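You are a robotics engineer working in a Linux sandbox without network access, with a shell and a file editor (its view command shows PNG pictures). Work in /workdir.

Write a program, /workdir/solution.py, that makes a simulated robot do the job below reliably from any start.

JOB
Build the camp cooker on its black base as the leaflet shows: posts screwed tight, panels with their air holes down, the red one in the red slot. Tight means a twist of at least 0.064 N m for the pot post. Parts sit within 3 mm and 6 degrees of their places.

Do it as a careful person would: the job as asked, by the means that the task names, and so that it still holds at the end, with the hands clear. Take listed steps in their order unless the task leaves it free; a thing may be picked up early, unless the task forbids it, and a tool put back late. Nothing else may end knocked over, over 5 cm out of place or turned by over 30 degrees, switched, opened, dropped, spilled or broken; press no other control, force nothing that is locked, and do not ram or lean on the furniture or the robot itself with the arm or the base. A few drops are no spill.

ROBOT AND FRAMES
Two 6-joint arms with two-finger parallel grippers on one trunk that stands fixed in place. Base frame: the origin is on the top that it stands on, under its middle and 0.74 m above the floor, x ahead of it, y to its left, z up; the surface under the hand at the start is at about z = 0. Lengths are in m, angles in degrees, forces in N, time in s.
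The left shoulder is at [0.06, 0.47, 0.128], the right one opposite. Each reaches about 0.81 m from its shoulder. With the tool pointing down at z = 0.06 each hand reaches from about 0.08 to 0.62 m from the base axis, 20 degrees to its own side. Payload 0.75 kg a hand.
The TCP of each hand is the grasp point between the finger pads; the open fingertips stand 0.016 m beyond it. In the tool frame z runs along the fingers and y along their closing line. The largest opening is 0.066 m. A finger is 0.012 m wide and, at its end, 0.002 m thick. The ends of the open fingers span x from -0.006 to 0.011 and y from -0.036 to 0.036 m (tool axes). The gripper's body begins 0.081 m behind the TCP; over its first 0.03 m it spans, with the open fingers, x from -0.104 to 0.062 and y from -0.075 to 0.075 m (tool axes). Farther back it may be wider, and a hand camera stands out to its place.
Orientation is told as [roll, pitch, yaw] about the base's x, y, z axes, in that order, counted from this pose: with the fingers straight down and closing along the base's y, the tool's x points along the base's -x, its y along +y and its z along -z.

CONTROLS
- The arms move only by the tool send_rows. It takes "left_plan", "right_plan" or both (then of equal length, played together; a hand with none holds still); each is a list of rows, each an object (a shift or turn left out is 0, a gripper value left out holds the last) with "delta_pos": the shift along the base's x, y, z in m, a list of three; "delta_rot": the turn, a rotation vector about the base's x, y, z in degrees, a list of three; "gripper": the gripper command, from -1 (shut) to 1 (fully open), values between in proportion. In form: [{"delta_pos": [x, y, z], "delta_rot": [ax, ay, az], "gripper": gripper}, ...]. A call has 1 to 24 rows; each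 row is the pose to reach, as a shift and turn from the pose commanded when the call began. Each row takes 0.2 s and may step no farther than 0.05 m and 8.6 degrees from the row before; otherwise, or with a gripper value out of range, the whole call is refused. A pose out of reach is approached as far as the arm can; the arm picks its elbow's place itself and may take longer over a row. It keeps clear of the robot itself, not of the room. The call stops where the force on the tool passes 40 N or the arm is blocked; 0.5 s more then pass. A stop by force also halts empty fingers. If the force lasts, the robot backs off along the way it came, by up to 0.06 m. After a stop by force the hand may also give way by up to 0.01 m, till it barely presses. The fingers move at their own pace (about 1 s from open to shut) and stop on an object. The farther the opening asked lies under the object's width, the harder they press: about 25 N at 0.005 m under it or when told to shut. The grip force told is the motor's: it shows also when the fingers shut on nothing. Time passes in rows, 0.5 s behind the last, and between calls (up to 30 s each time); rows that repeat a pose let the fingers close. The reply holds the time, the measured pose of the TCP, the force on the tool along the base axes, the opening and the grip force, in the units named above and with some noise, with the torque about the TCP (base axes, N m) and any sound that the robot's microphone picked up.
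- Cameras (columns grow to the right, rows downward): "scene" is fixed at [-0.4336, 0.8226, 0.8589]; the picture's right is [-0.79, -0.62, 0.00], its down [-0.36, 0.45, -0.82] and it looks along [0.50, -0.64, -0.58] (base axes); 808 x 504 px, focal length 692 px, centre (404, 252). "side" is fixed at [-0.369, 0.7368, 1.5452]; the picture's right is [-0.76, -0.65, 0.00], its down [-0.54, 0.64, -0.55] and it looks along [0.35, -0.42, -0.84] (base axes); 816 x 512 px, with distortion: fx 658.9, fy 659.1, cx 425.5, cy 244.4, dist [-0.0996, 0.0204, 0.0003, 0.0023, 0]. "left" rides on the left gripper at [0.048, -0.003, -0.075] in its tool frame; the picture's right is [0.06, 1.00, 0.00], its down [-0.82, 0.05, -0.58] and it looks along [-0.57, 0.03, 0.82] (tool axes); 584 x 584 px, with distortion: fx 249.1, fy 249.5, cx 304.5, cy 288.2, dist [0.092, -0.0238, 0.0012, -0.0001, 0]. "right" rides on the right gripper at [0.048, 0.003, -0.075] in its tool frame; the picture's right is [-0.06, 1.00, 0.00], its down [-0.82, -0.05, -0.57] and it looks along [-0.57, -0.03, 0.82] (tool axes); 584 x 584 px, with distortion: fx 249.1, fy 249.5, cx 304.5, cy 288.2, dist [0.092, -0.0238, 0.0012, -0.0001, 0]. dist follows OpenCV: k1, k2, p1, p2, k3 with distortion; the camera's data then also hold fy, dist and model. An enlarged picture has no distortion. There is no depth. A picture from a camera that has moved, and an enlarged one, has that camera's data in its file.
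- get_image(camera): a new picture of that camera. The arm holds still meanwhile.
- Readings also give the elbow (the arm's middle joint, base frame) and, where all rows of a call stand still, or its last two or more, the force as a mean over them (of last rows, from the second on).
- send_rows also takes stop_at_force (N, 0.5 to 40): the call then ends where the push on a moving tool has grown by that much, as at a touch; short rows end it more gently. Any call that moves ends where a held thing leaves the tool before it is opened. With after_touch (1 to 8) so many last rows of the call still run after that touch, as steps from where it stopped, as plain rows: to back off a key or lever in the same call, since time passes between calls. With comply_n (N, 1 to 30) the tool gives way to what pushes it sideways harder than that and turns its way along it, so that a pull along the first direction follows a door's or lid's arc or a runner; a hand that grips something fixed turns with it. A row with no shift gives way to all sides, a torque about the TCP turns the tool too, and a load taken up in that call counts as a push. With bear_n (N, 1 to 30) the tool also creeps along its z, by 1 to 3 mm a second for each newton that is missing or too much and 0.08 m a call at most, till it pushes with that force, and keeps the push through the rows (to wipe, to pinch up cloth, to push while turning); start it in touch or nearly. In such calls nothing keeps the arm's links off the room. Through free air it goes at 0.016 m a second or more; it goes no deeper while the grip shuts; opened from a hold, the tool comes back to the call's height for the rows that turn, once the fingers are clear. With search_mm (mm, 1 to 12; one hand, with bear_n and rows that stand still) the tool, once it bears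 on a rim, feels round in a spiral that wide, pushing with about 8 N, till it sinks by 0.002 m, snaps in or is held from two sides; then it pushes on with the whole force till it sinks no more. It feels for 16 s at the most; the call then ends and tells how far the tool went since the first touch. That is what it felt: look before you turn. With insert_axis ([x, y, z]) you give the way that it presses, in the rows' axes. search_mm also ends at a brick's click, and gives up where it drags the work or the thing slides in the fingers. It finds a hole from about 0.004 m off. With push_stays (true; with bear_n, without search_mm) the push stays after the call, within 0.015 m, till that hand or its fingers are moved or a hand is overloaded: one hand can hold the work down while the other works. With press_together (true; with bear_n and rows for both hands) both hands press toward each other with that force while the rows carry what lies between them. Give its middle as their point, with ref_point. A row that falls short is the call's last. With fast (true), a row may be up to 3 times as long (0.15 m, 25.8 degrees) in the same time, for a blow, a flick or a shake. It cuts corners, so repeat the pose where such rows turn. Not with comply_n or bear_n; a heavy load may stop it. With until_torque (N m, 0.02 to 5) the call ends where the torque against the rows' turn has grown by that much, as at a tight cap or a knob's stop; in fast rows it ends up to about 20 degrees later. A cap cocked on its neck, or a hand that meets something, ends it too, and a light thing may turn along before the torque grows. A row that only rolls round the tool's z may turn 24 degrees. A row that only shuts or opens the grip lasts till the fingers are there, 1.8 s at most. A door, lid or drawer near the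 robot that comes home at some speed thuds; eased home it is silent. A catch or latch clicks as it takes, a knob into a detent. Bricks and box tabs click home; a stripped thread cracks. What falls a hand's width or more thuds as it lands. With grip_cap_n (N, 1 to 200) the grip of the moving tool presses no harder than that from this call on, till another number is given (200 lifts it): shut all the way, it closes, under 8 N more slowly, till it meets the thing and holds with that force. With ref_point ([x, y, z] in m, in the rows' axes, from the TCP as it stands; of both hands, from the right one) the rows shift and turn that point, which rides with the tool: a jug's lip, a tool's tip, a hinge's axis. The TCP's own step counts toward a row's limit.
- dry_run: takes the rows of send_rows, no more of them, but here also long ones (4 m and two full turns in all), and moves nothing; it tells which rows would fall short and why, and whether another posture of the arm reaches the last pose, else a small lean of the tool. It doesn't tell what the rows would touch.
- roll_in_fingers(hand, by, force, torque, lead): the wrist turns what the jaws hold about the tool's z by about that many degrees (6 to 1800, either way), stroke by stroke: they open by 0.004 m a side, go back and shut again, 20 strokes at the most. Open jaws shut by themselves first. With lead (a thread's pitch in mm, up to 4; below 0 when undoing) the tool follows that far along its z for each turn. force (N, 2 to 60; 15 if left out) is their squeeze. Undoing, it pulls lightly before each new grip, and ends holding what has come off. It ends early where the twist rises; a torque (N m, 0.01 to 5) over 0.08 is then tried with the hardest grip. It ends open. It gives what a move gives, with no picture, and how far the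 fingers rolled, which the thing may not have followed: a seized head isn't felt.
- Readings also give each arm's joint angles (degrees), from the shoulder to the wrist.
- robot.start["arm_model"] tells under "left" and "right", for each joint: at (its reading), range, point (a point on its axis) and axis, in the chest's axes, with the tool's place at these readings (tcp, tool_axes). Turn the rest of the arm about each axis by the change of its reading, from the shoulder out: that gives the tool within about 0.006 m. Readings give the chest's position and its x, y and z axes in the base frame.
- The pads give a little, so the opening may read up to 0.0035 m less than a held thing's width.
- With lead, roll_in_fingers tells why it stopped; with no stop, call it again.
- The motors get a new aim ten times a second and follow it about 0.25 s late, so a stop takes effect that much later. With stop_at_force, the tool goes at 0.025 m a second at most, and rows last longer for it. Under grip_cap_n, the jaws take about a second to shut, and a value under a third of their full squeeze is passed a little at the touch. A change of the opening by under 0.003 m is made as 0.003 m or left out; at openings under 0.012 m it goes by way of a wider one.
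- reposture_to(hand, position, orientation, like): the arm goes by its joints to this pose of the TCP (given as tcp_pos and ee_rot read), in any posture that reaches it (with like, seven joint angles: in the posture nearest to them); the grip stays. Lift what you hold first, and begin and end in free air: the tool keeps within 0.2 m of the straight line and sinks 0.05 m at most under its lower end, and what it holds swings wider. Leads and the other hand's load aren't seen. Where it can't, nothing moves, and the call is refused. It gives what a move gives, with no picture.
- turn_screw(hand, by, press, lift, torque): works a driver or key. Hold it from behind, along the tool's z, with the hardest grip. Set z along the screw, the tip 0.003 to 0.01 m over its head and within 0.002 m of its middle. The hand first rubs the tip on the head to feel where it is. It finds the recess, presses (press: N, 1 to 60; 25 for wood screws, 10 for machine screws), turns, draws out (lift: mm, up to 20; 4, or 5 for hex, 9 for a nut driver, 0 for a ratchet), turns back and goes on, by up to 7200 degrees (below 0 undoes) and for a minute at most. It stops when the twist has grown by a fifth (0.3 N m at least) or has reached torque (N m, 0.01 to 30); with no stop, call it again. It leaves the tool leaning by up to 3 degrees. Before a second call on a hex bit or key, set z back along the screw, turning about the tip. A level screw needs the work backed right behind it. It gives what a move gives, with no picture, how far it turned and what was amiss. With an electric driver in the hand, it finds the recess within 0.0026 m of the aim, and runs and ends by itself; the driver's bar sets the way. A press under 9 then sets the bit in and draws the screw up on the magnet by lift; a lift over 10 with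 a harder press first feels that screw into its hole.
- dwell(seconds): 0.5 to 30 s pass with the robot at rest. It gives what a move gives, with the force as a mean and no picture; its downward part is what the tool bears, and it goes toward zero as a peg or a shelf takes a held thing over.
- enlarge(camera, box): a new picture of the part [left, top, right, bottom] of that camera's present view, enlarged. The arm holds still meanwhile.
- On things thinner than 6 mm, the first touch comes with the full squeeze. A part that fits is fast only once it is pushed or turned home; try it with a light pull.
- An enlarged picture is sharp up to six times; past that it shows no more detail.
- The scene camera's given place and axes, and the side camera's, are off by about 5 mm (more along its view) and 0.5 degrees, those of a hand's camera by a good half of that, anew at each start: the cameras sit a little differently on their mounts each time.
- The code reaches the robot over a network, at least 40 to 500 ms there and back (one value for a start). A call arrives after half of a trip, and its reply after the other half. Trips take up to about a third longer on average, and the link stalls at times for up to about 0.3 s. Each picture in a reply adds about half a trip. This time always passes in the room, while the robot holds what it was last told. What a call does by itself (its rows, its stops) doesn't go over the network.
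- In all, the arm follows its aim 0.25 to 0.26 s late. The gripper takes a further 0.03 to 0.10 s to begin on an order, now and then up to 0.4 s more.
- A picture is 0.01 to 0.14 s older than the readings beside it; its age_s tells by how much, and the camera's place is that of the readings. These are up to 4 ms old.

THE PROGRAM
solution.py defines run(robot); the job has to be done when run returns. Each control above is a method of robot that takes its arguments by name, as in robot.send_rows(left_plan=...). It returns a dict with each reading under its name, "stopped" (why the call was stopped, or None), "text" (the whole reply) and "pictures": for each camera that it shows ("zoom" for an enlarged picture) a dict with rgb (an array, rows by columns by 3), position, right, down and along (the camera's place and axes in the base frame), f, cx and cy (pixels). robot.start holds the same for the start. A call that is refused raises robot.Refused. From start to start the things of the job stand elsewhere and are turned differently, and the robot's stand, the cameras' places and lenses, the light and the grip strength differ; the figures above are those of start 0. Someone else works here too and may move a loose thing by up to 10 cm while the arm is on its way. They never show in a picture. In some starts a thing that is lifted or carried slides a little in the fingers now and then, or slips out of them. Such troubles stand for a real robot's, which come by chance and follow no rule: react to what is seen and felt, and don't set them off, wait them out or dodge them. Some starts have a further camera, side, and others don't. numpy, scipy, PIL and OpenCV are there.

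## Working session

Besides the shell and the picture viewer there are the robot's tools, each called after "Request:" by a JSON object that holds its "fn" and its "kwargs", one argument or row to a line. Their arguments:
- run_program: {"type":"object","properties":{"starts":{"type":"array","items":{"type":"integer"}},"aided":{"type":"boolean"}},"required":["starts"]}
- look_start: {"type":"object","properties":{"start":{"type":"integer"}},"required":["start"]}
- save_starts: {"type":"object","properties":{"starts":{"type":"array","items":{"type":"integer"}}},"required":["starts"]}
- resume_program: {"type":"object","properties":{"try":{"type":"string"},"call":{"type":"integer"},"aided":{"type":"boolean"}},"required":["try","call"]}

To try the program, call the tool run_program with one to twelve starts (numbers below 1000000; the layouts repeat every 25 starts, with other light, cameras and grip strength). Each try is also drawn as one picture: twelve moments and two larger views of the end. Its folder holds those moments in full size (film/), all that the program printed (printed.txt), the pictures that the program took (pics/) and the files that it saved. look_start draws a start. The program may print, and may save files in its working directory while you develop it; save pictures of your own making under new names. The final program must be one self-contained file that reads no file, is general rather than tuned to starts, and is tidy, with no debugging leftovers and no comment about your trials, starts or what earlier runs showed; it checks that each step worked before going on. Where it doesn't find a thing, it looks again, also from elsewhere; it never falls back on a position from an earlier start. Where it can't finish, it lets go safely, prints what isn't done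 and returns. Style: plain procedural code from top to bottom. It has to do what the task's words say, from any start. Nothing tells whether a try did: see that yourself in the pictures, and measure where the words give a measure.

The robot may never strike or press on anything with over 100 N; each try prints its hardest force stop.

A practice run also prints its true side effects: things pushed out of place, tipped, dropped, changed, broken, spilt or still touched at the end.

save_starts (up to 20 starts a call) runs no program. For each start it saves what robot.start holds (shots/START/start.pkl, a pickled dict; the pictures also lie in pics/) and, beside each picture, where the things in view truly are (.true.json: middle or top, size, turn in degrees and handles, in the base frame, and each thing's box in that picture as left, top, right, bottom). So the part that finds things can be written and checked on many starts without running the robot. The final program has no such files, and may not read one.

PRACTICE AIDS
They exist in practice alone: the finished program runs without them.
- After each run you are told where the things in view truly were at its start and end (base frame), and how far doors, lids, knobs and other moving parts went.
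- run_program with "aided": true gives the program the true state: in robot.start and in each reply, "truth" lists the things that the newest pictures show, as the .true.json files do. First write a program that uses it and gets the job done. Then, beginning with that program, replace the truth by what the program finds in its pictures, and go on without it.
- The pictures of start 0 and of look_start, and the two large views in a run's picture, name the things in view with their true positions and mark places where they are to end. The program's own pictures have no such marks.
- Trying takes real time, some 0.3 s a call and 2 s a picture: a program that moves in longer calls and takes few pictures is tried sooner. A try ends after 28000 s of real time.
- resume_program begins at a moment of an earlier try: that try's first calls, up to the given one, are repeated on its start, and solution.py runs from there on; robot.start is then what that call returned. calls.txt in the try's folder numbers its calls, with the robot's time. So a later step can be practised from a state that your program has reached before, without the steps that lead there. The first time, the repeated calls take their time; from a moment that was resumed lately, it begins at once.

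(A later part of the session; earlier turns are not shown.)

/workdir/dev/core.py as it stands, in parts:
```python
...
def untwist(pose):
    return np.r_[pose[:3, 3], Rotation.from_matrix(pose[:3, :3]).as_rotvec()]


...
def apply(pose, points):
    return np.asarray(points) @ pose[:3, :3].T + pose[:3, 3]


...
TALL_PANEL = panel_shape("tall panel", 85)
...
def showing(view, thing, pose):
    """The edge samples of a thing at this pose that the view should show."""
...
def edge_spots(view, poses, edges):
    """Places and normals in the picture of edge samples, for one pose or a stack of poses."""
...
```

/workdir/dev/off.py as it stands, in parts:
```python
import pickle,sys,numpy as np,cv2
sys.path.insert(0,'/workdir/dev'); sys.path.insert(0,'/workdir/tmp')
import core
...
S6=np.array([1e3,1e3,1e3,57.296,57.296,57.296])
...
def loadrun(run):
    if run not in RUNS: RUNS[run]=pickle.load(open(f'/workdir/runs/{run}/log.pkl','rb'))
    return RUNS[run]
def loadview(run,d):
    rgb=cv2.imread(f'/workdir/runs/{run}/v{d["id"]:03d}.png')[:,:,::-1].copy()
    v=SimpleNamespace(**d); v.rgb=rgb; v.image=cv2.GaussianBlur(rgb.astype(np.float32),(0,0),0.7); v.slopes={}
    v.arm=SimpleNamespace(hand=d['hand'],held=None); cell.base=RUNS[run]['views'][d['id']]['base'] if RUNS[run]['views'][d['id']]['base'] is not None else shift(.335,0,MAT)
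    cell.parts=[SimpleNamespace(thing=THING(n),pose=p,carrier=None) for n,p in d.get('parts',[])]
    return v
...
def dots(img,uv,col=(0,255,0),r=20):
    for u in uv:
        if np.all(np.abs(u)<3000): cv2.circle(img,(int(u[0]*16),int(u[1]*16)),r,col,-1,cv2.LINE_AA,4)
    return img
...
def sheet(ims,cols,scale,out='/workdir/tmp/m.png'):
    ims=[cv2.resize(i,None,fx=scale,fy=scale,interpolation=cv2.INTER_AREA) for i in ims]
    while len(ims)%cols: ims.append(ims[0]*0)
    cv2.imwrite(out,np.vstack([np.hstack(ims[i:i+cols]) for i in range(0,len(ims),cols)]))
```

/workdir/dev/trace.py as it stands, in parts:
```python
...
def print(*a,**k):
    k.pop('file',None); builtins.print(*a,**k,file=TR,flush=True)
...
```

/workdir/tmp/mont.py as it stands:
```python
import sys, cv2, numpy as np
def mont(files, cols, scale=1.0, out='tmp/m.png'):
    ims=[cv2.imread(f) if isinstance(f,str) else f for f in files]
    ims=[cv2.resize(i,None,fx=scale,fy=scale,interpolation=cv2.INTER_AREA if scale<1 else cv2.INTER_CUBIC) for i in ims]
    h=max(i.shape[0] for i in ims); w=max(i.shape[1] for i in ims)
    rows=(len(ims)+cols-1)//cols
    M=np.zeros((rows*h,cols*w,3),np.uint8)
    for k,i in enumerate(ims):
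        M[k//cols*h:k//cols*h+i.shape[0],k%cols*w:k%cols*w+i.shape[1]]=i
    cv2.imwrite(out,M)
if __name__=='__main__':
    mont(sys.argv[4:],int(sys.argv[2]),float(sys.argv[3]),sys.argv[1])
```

View /workdir/tmp/m.png

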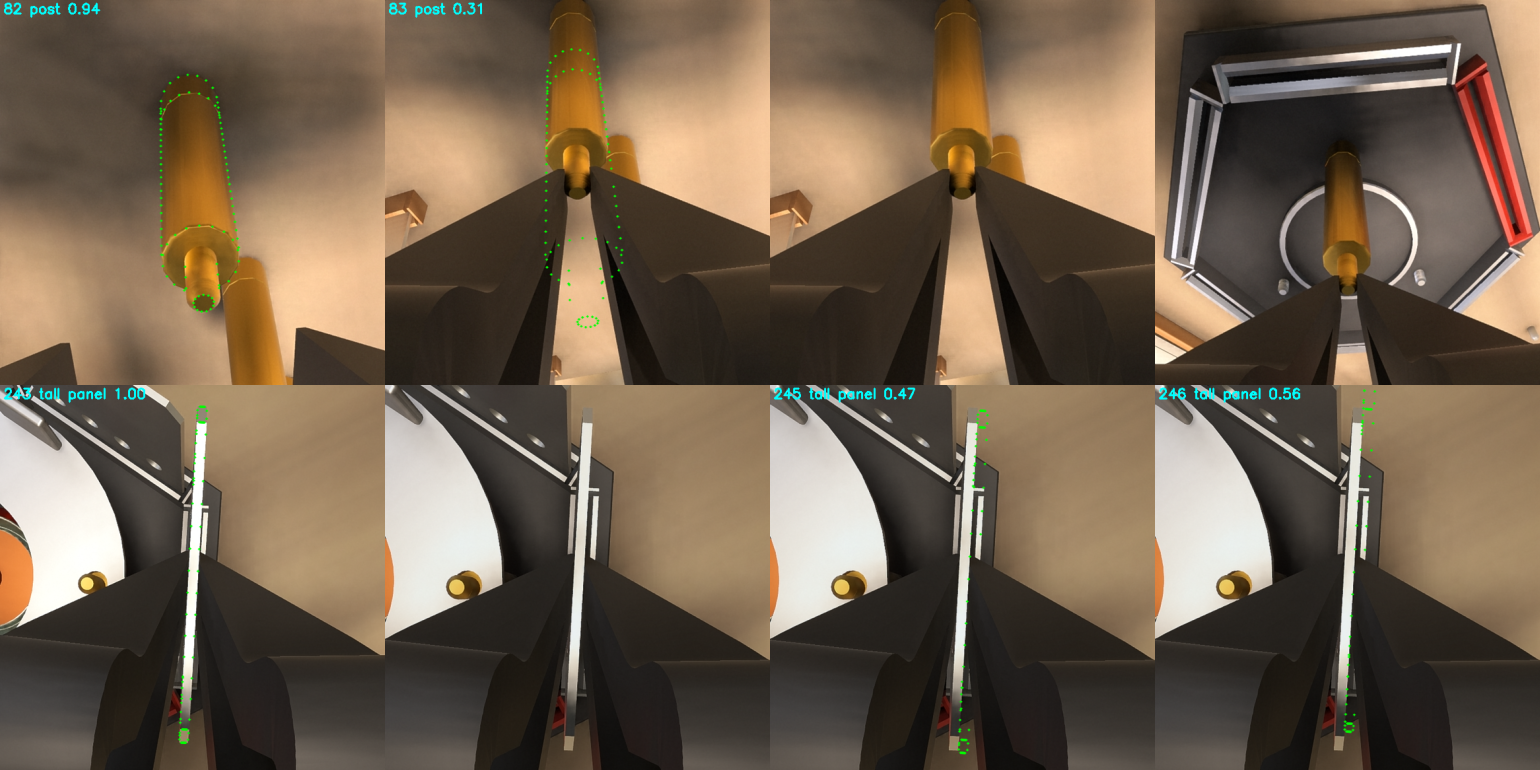

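```bash
cd /workdir && cat > tmp/p8.py <<'Q'
import sys; sys.path.insert(0,'/workdir/dev')
from off import *
run='032_start120'; d=loadrun(run); ims=[]
for n,key in ((240,'pose'),(243,'pose'),(244,'pose0')):
    f=[f for f in d['fits'] if f['n']==n][0]; v=loadview(run,f['views'][0]); k=2
    img=cv2.resize(v.rgb[:,:,::-1],None,fx=k,fy=k,interpolation=cv2.INTER_CUBIC); E=showing(v,TALL_PANEL,f[key]); dots(img,(edge_spots(v,f[key],E)[0]+.5)*k-.5,(0,255,0),24); ims.append(img[:,500:700])
    print(n,untwist(inv(v.tool)@f[key])*S6, v.fx, apply(inv(f[key]),v.camera[:3,3])*1e3)
sheet(ims,3,1)
Q
python3 tmp/p8.py
```

```text
240 [-36.12   1.23  75.04   0.12 148.97  -0.59] 660.4 [  4.36  -1.19 177.72]
243 [-34.25   1.28  78.96   0.06 151.34  -0.67] 662.1 [  0.53  -1.09 180.3 ]
244 [-35.02   2.95  78.59   0.02 151.22  -0.69] 675.5 [  0.07  -2.74 180.36]
```

View /workdir/tmp/m.png

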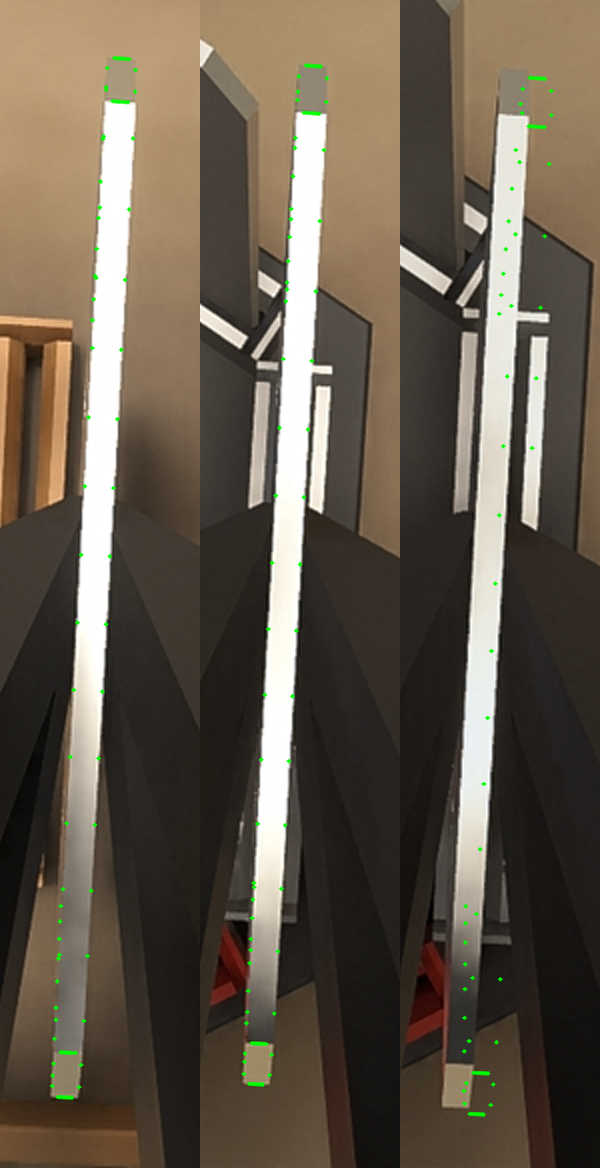

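```bash
cd /workdir && for s in 106 103 113; do echo == $s; awk '/== pan/{f=1} /== ring/{f=0} f' runs/032_start$s/trace.txt | awk '/^==/{print} /off_seat/{o=o" "$3"/"$5"/"$7} / release/{o=o" REL"} /TRUTH/{print o; o=""; print s, $0} /^ seated/{s=$2}' | cut -c1-150; done
```

```text
== 106
== pan c277 t508
 0.3/9.9/0.2 1.7/-0.3/1.1 REL 1.1/-0.8/0.2
True    TRUTH pan [-1.0 0.0 0.0] yaw 43.0 tilt 0 base [0.332, -0.057, 0.02] -89.0 panels []
== stove c296 t538
 1.4/9.4/0.2 3.7/0.3/1.7 0.7/5.9/0.2 3.0/0.2/1.4 0.7/6.2/0.3 2.0/2.1/0.4 0.6/5.8/0.0 2.7/1.3/0.9 0.2/5.8/0.2 3.3/0.1/0.7 0.9/4.7/0.2 1.7/0.3/1.3 REL 3
False    TRUTH stove [-2.0 2.0 0.1] yaw -31.0 tilt 0 base [0.332, -0.057, 0.02] -89.0 panels []
 1.0/8.2/0.4 4.0/0.3/1.6 0.4/5.5/0.2 2.4/0.1/1.1 0.6/5.3/0.2 2.1/0.6/0.3 0.5/5.5/0.2 2.1/0.0/1.2 1.1/5.1/0.3 2.2/0.4/0.4 1.0/6.6/0.3 1.8/0.8/0.7 REL 4
False    TRUTH stove [-3.0 2.1 0.1] yaw -28.0 tilt 0 base [0.332, -0.057, 0.02] -89.0 panels []
 0.3/7.9/0.2 2.3/0.7/0.2 0.7/5.8/0.1 1.6/1.1/0.6 0.3/5.1/0.2 2.6/1.1/0.4 0.3/5.7/0.3 2.0/1.4/1.1 0.5/6.7/0.4 2.4/1.2/0.7 1.3/4.3/0.0 3.2/1.3/0.9 0.6/4
False    TRUTH stove [-2.0 2.0 0.1] yaw -25.0 tilt 0 base [0.332, -0.057, 0.02] -89.0 panels []
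 1.3/8.8/0.5 1.5/1.1/8.3 0.6/5.3/0.2 1.3/1.2/4.0 REL 2.5/-0.0/0.8
True    TRUTH stove [-2.0 0.0 0.1] yaw -26.0 tilt 0 base [0.332, -0.057, 0.02] -89.0 panels []
== cover c537 t805
 0.7/7.9/0.2 0.9/0.4/0.1 REL 3.2/0.2/0.5 3.3/1.0/0.3
False    TRUTH cover [-3.0 0.1 0.1] yaw -43.0 tilt 0 base [0.332, -0.057, 0.02] -89.0 panels []
 0.0/11.2/0.3 1.2/0.3/0.3 REL 3.7/0.2/0.2 3.9/1.4/0.8
False    TRUTH cover [-4.0 1.1 0.1] yaw -44.0 tilt 0 base [0.332, -0.057, 0.02] -89.0 panels []
 0.3/11.4/0.2 1.0/0.3/0.2 REL 2.9/0.5/0.2 2.9/0.9/0.5
False    TRUTH cover [-3.0 1.1 0.1] yaw -44.0 tilt 0 base [0.332, -0.057, 0.02] -89.0 panels []
 1.0/8.1/0.2 1.2/0.5/0.2 REL 3.8/0.2/0.2 3.8/0.9/0.6
False    TRUTH cover [-4.0 1.1 0.1] yaw -43.0 tilt 0 base [0.332, -0.057, 0.02] -89.0 panels []
 1.5/10.0/0.1 1.4/0.9/0.2 REL 2.3/0.4/0.3
True    TRUTH cover [-1.0 2.0 0.1] yaw -44.0 tilt 0 base [0.332, -0.057, 0.02] -89.0 panels []
== 103
== pan c274 t504
 1.0/9.6/0.3 1.0/-1.3/0.9 REL 1.4/-1.2/0.2
True    TRUTH pan [-1.0 0.0 0.0] yaw -94.0 tilt 0 base [0.333, -0.056, 0.02] -89.0 panels []
== stove c295 t532
 1.4/8.2/0.3 2.7/0.7/1.1 0.8/4.4/0.2 2.2/0.2/1.1 0.9/5.6/0.4 1.8/0.8/0.6 0.7/5.6/0.4 2.8/0.9/0.8 0.5/5.4/0.1 2.8/0.8/0.7 1.4/6.3/0.5 1.8/1.9/0.6 REL 3
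False    TRUTH stove [0.1 3.0 0.1] yaw -13.0 tilt 0 base [0.333, -0.056, 0.02] -89.0 panels []
 2.6/4.2/0.6 2.0/0.4/1.1 0.9/2.9/0.6 2.9/0.9/1.3 0.7/5.5/0.3 2.9/0.7/0.4 0.6/6.7/0.2 1.8/0.8/1.5 1.1/4.8/0.5 2.3/0.1/1.5 1.3/4.9/0.2 1.2/0.2/1.0 REL 2
True    TRUTH stove [0.0 2.0 0.1] yaw -14.0 tilt 0 base [0.333, -0.056, 0.02] -89.0 panels []
== cover c410 t655
 0.8/8.7/0.2 1.1/0.9/0.3 REL 2.6/0.1/0.5 2.3/0.5/1.3
True    TRUTH cover [-1.0 2.0 0.1] yaw 85.0 tilt 0 base [0.333, -0.056, 0.02] -89.0 panels []
== 113
== pan c355 t753
 0.5/9.1/0.1 1.2/5.4/2.0 0.6/11.2/0.2 1.1/-0.3/0.7 REL 1.3/-0.9/0.4
True    TRUTH pan [-0.0 1.0 0.0] yaw -115.0 tilt 0 base [0.335, -0.009, 0.02] -92.0 panels []
== stove c385 t808
 1.8/10.5/0.4 1.4/0.6/0.5 REL 2.8/-0.1/0.4 2.5/0.3/0.6
True    TRUTH stove [-1.1 2.0 0.1] yaw -65.0 tilt 0 base [0.335, -0.009, 0.02] -92.0 panels []
== cover c411 t866
 0.7/11.4/0.4 1.3/0.4/0.2 REL 3.8/0.2/0.1 3.8/0.4/1.1
False    TRUTH cover [0.9 4.0 0.1] yaw -166.0 tilt 0 base [0.335, -0.009, 0.02] -92.0 panels []
 1.1/13.9/0.4 2.4/0.4/0.4 0.5/2.5/0.1 0.5/0.0/0.2 REL 3.1/0.5/0.2 3.1/0.4/0.4
False    TRUTH cover [-0.1 3.0 0.1] yaw -166.0 tilt 0 base [0.335, -0.009, 0.02] -92.0 panels []
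 0.1/10.8/0.1 0.7/0.8/0.6 REL 2.0/0.5/0.2
True    TRUTH cover [0.9 2.0 0.1] yaw -107.0 tilt 0 base [0.335, -0.009, 0.02] -92.0 panels []
```

```bash
cd /workdir && wc -l src/* && cat src/00_head.py src/10_geom.py src/20_arm.py
```

```text
   32 src/00_head.py
   81 src/10_geom.py
  219 src/20_arm.py
  310 src/30_see.py
  151 src/40_cal.py
  160 src/50_plan.py
  122 src/55_find.py
  274 src/60_move.py
  129 src/70_job.py
   48 src/parts.py
 1526 total
"""Builds the camp cooker with two soft arms, guided by the hand cameras."""
import itertools
from types import SimpleNamespace

import cv2
import numpy as np
from numpy.linalg import inv, norm
from scipy.spatial import ConvexHull
from scipy.spatial.transform import Rotation

MM = 0.001
DEG = np.pi / 180
FINGERS_DOWN = np.diag([-1.0, 1.0, -1.0])
JOINTS = [0, 1, 3, 4, 5, 6]
WIDEST = 0.066
TIP = 0.0166
PAD = np.array([0.003, 0, 0.010])
MAT = 0.009
TRUNK = 0.05

cell = SimpleNamespace()
dice = np.random.default_rng(0)


class Trouble(Exception):
    """A step did not work."""


class Lost(Trouble):
    """A part is not where it was: somebody has moved it, or it has slipped out of the fingers."""


# ---------------------------------------------------------------- geometry


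def turn(vector):
    """Rotation matrix of a rotation vector."""
    return cv2.Rodrigues(np.array(vector, float))[0]


def frame(rotation=None, origin=(0, 0, 0)):
    pose = np.eye(4)
    pose[:3, 3] = origin
    if rotation is not None:
        pose[:3, :3] = rotation
    return pose


def shift(x=0.0, y=0.0, z=0.0):
    return frame(origin=(x, y, z))


def spin(angle):
    """A turn about z."""
    return frame(turn([0, 0, angle]))


def twist(six):
    return frame(turn(six[3:]), six[:3])


def untwist(pose):
    return np.r_[pose[:3, 3], Rotation.from_matrix(pose[:3, :3]).as_rotvec()]


def gap(pose, goal):
    """Shift and turn, about the world's axes, that lead from pose to goal."""
    return np.r_[goal[:3, 3] - pose[:3, 3], Rotation.from_matrix(goal[:3, :3] @ pose[:3, :3].T).as_rotvec()]


def apply(pose, points):
    return np.asarray(points) @ pose[:3, :3].T + pose[:3, 3]


def unit(vector):
    return vector / (norm(vector, axis=-1, keepdims=True) + 1e-12)


def wrap(angle, period=2 * np.pi):
    return (angle + period / 2) % period - period / 2


def bearing(vector):
    return np.arctan2(vector[1], vector[0])


def tilt_of(pose):
    return np.arccos(np.clip(pose[2, 2], -1, 1))


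def spread(*values):
    """Six standard deviations from millimetres and degrees, given as (shift, turn) or all six."""
    values = np.repeat(values, 6 // len(values))
    return values * [MM, MM, MM, DEG, DEG, DEG]


def righted(pose, axis=(0, 0, 1)):
    """The pose turned the shortest way, about its origin, so that its z lies along the axis."""
    cross = np.cross(pose[:3, 2], axis)
    angle = np.arctan2(norm(cross), pose[:3, 2] @ axis)
    return frame(turn(unit(cross) * angle) @ pose[:3, :3], pose[:3, 3])


def hand_pose(point, heading, lean=0.0, bank=0.0):
    """Fingers down, the camera looking toward the heading; lean swings the fingertips that way."""
    return frame(turn([0, 0, heading]) @ turn([0, -lean, 0]) @ turn([bank, 0, 0]) @ FINGERS_DOWN, point)


def jacobian(function, x):
    value = function(x)
    return value, np.array([(function(x + 1e-5 * e) - value) / 1e-5 for e in np.eye(len(x))]).T


# ---------------------------------------------------------------- the arms

# Unknowns of an arm: its stand (6), joint zeros (6), sag under weight (6), camera mount (6).
UNKNOWN_SPREAD = np.r_[spread(4, 4, 4, 0.8, 0.8, 1.0), np.array([1.5, 1, 1, 3, 3, 4]) * DEG,
                       np.array([0.001, 0.15, 0.25, 0.8, 0.8, 0.001]) * DEG, spread(3, 0.25)]
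# How far a motor's aim has to lead its joint before the joint moves.
STICTION = np.array([0.25, 0.62, 0.3, 0.05, 0.03, 0.2]) * DEG
# How far a joint hangs behind its motor's aim for each newton metre of weight.
DROOP = np.array([0, 0.18, 0.13, 0.8, 0.8, 0]) * DEG


def reported_tool(reading, hand):
    rotation = Rotation.from_euler("xyz", reading[hand + "_ee_rot"], degrees=True).as_matrix()
    return frame(rotation @ FINGERS_DOWN, reading[hand + "_tcp_pos"])


def reported_camera(picture):
    axes = Rotation.from_matrix(np.c_[picture["right"], picture["down"], picture["along"]])
    return frame(axes.as_matrix(), picture["position"])


def new_arm(start, hand):
    model = start["arm_model"][hand]
    chest = np.array(start["chest position"])
    tool_axes = Rotation.from_matrix(np.array(model["tool_axes"]).T).as_matrix()
    arm = SimpleNamespace(
        hand=hand, zero=np.radians(model["at"])[JOINTS], limits=np.radians(model["range"])[JOINTS],
        points=np.array(model["point"])[JOINTS] + chest, axes=unit(np.array(model["axis"])[JOINTS]),
        tool_at_zero=frame(tool_axes, model["tcp"] + chest), unknowns=np.zeros(24), sightings=[],
        doubt=UNKNOWN_SPREAD.copy(), mount_seen=None, mount=inv(reported_tool(start, hand)) @ reported_camera(start["pictures"][hand]))
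    arm.shoulder, arm.clockwise = arm.points[1], np.sign(arm.axes[5] @ tool_axes[:, 2])
    arm.joints, arm.lead, arm.bias = arm.zero.copy(), np.zeros(6), np.zeros(6)
    level = frame(FINGERS_DOWN, chain(arm, aim_for(arm, arm.joints))[0][:3, 3])
    arm.aim = solve_joints(arm, level, arm.joints, nominal=True)
    return arm


def chain(arm, joints):
    """Nominal tool pose, with every joint's axis and a point on it."""
    pose, axes, points = np.eye(4), [], []
    for axis, point, angle in zip(arm.axes, arm.points, joints - arm.zero):
        axes.append(pose[:3, :3] @ axis)
        points.append(apply(pose, point))
        rotation = turn(axis * angle)
        pose = pose @ frame(rotation, point - rotation @ point)
    return pose @ arm.tool_at_zero, np.array(axes), np.array(points)


def motion_matrix(arm, joints, point=None):
    """Shift of a point riding on the tool, and the tool's turn, per turn of each joint."""
    pose, axes, points = chain(arm, joints)
    return np.r_[np.cross(axes, (pose[:3, 3] if point is None else point) - points).T, axes.T]


def weight_torques(arm, joints):
    pose, axes, points = chain(arm, joints)
    links = [(1, 8.0, (points[1] + points[2]) / 2), (2, 7.0, (points[2] + points[4]) / 2),
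             (5, 9.0, apply(pose, [0, 0, -0.12]))]
    torques = np.zeros(6)
    for last, weight, centre in links:
        lever = centre - points
        torques[:last + 1] += (weight * (axes[:, 1] * lever[:, 0] - axes[:, 0] * lever[:, 1]))[:last + 1]
    return torques


def true_tool(arm, joints=None, unknowns=None, torques=None):
    """Where the tool really is at these motor angles."""
    joints = arm.joints if joints is None else joints
    unknowns = arm.unknowns if unknowns is None else unknowns
    torques = weight_torques(arm, joints) if torques is None else torques
    stand = shift(*arm.shoulder) @ twist(unknowns[:6]) @ shift(*-arm.shoulder)
    return stand @ chain(arm, joints + unknowns[6:12] + unknowns[12:18] * torques)[0]


def true_mount(arm, unknowns=None):
    return twist((arm.unknowns if unknowns is None else unknowns)[18:]) @ arm.mount


def solve_joints(arm, goal, joints, nominal=False):
    """Motor angles that bring the tool to the goal, or None."""
    joints = np.array(joints, float)
    for _ in range(30):
        error = gap(chain(arm, joints)[0] if nominal else true_tool(arm, joints), goal)
        if np.abs(error).max() < 1e-5:
            return joints
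        step = np.linalg.solve(motion_matrix(arm, joints), error)
        joints += step * min(1.0, 0.4 / np.abs(step).max())
    return None


def has_room(arm, joints, elbow):
    """Whether every joint is clear of its stops, and the elbow bent by so many degrees and not swung far out."""
    low, high = arm.limits.T + np.array([[5, 45, elbow - 2, 5, 4, 6], [-5, -4, -10, -5, -4, -6]]) * DEG
    if joints is None or np.any(joints < low) or np.any(joints > high):
        return False
    return abs(chain(arm, joints)[2][2, 1]) < abs(arm.shoulder[1]) + 0.115


def posture(arm, goal, elbow=19):
    """Motor angles for the goal, or None."""
    outward = bearing(goal[:3, 3] - goal[:3, 2] * 0.2 - arm.shoulder)
    guess = np.array([0, 20, 65, 0, 95, 0]) * DEG
    guess[0] = arm.zero[0] + arm.axes[0, 2] * wrap(outward - bearing(arm.points[4] - arm.shoulder))
    pose, axes, _ = chain(arm, guess)
    guess[5] = wrap(gap(pose, righted(goal, pose[:3, 2]))[3:] @ axes[5])
    joints = solve_joints(arm, goal, guess)
    if joints is not None:
        joints[5] = wrap(joints[5])
    return joints if has_room(arm, joints, elbow) else None


def take_reading(reading):
    """Notes a reply; the joints are taken from their own readings and the tool's pose together."""
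    cell.reading = reading
    for arm in cell.arms:
        rough = np.radians(reading[arm.hand + "_joint angles"])[JOINTS]
        weights = 1 / spread(0.07, 0.04)
        error = gap(chain(arm, rough)[0], reported_tool(reading, arm.hand))
        slopes = np.r_[weights[:, None] * motion_matrix(arm, rough), np.eye(6) / (0.06 * DEG)]
        arm.joints = rough + np.linalg.lstsq(slopes, np.r_[weights * error, np.zeros(6)], rcond=None)[0]
        arm.opening = reading[arm.hand + "_gripper_width"]
        arm.force = np.array(reading[arm.hand + "_contact_force"])


def aim_for(arm, joints):
    """What the motors have to be told for the joints to rest at these angles."""
    return joints - DROOP * weight_torques(arm, joints) + arm.lead + arm.bias


def send_path(arm, path, learn=1.0, **options):
    """Takes the joints along the path, leading each motor by its friction. Tells whether all rows ran."""
    aims, previous = [], arm.joints
    for joints in path:
        arm.lead = np.clip(arm.lead + STICTION * (joints - previous) / (0.04 * DEG), -STICTION, STICTION)
        aims.append(aim_for(arm, joints))
        previous = joints
    for first in range(0, len(aims), 24):
        origin, batch = chain(arm, arm.aim)[0], aims[first:first + 24]
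        steps = [gap(origin, chain(arm, aim)[0]) for aim in batch]
        rows = [{"delta_pos": s[:3].tolist(), "delta_rot": np.degrees(s[3:]).tolist()} for s in steps]
        reading = cell.robot.send_rows(**{arm.hand + "_plan": rows}, **options)
        take_reading(reading)
        arm.aim = batch[-1]
        if reading["stopped"]:
            resume_aim(arm, reading)
            return False
    arm.bias = arm.bias + learn * (path[-1] - arm.joints)
    return True


def resume_aim(arm, reading):
    """Works out where a stopped call has left the motors' aim."""
    arm.lead = np.zeros(6)
    if "measured" in reading["stopped"]:
        arm.bias = DROOP * weight_torques(arm, arm.joints)
    arm.aim = aim_for(arm, arm.joints)
    if "left the tool" in reading["stopped"]:
        raise Lost("a part slipped out of the %s hand" % arm.hand)


def straight_path(arm, start, goal, pace):
    """Motor angles along as straight a line of the tool as the arm allows, eased at both ends."""
    poses = [chain(arm, start + (goal - start) * t)[0] for t in np.linspace(0, 1, 5)]
    length, swing = sum(norm(gap(a, b).reshape(2, 3), axis=1) for a, b in zip(poses, poses[1:]))
    count = int(1.6 * max(length / pace, swing / (7 * DEG))) + 2
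    shares = 0.5 - 0.5 * np.cos(np.pi * np.arange(1, count + 1) / count)
    curved = start + (goal - start) * shares[:, None]
    for straightness in (1, 0.6, 0.3):
        path = []
        for t, joints in zip(shares, curved):
            pose = chain(arm, joints)[0]
            pose[:3, 3] += straightness * (poses[0][:3, 3] * (1 - t) + poses[-1][:3, 3] * t - pose[:3, 3])
            path.append(solve_joints(arm, pose, joints, nominal=True))
        if all(has_room(arm, joints, 16) for joints in path):
            return path
    return list(curved)


def travel(arm, *goals, pace=0.04):
    """Moves through the poses in free air, to within some millimetres."""
    path = [arm.joints]
    for goal in goals:
        joints = posture(arm, goal)
        if joints is None:
            raise Trouble("the %s hand cannot reach %s" % (arm.hand, goal[:3, 3].round(3)))
        path += straight_path(arm, path[-1], joints, pace)
    if not send_path(arm, path[1:]):
        raise Trouble("the %s hand was stopped on its way" % arm.hand)


def settle(arm, goal, point=PAD, within=1.2 * MM, tries=3):
    """Nudges the tool onto the goal in free air; a point riding on it counts most. The wrist does the finest part."""
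    weights = np.array([1, 1, 0.5, 0.06, 0.06, 0.04])
    for _ in range(tries):
        error = gap(true_tool(arm) @ shift(*point), goal @ shift(*point))
        if not within < norm(weights * error) < 0.015:
            break
        motion = motion_matrix(arm, arm.joints, apply(chain(arm, arm.joints)[0], point))
        step = np.linalg.solve(motion, error)
        free = np.abs(step) > np.array([0.08, 0.12, 0.12, 0, 0, 0]) * DEG
        step[~free] = 0
        step[free] = np.linalg.lstsq(weights[:, None] * motion[:, free], weights * error, rcond=None)[0]
        send_path(arm, [arm.joints + step * share for share in (0.6, 1)], np.array([1, 1, 1, 0.6, 0.5, 0.8]) * free)


def creep(arm, goal, learn=1.0, pace=0.005, **options):
    """A slow, straight move near things. Tells whether it ran to its end."""
    joints = solve_joints(arm, goal, arm.joints)
    if not has_room(arm, joints, 14):
        raise Trouble("the %s hand cannot reach %s" % (arm.hand, goal[:3, 3].round(3)))
    return send_path(arm, straight_path(arm, arm.joints, joints, pace), learn, **options)


def set_opening(arm, width, **options):
    """Opens or shuts the fingers and waits for them."""
    row = {"gripper": float(np.clip(2 * width / WIDEST - 1, -1, 1))}
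    take_reading(cell.robot.send_rows(**{arm.hand + "_plan": [row, row, row]}, **options))
```

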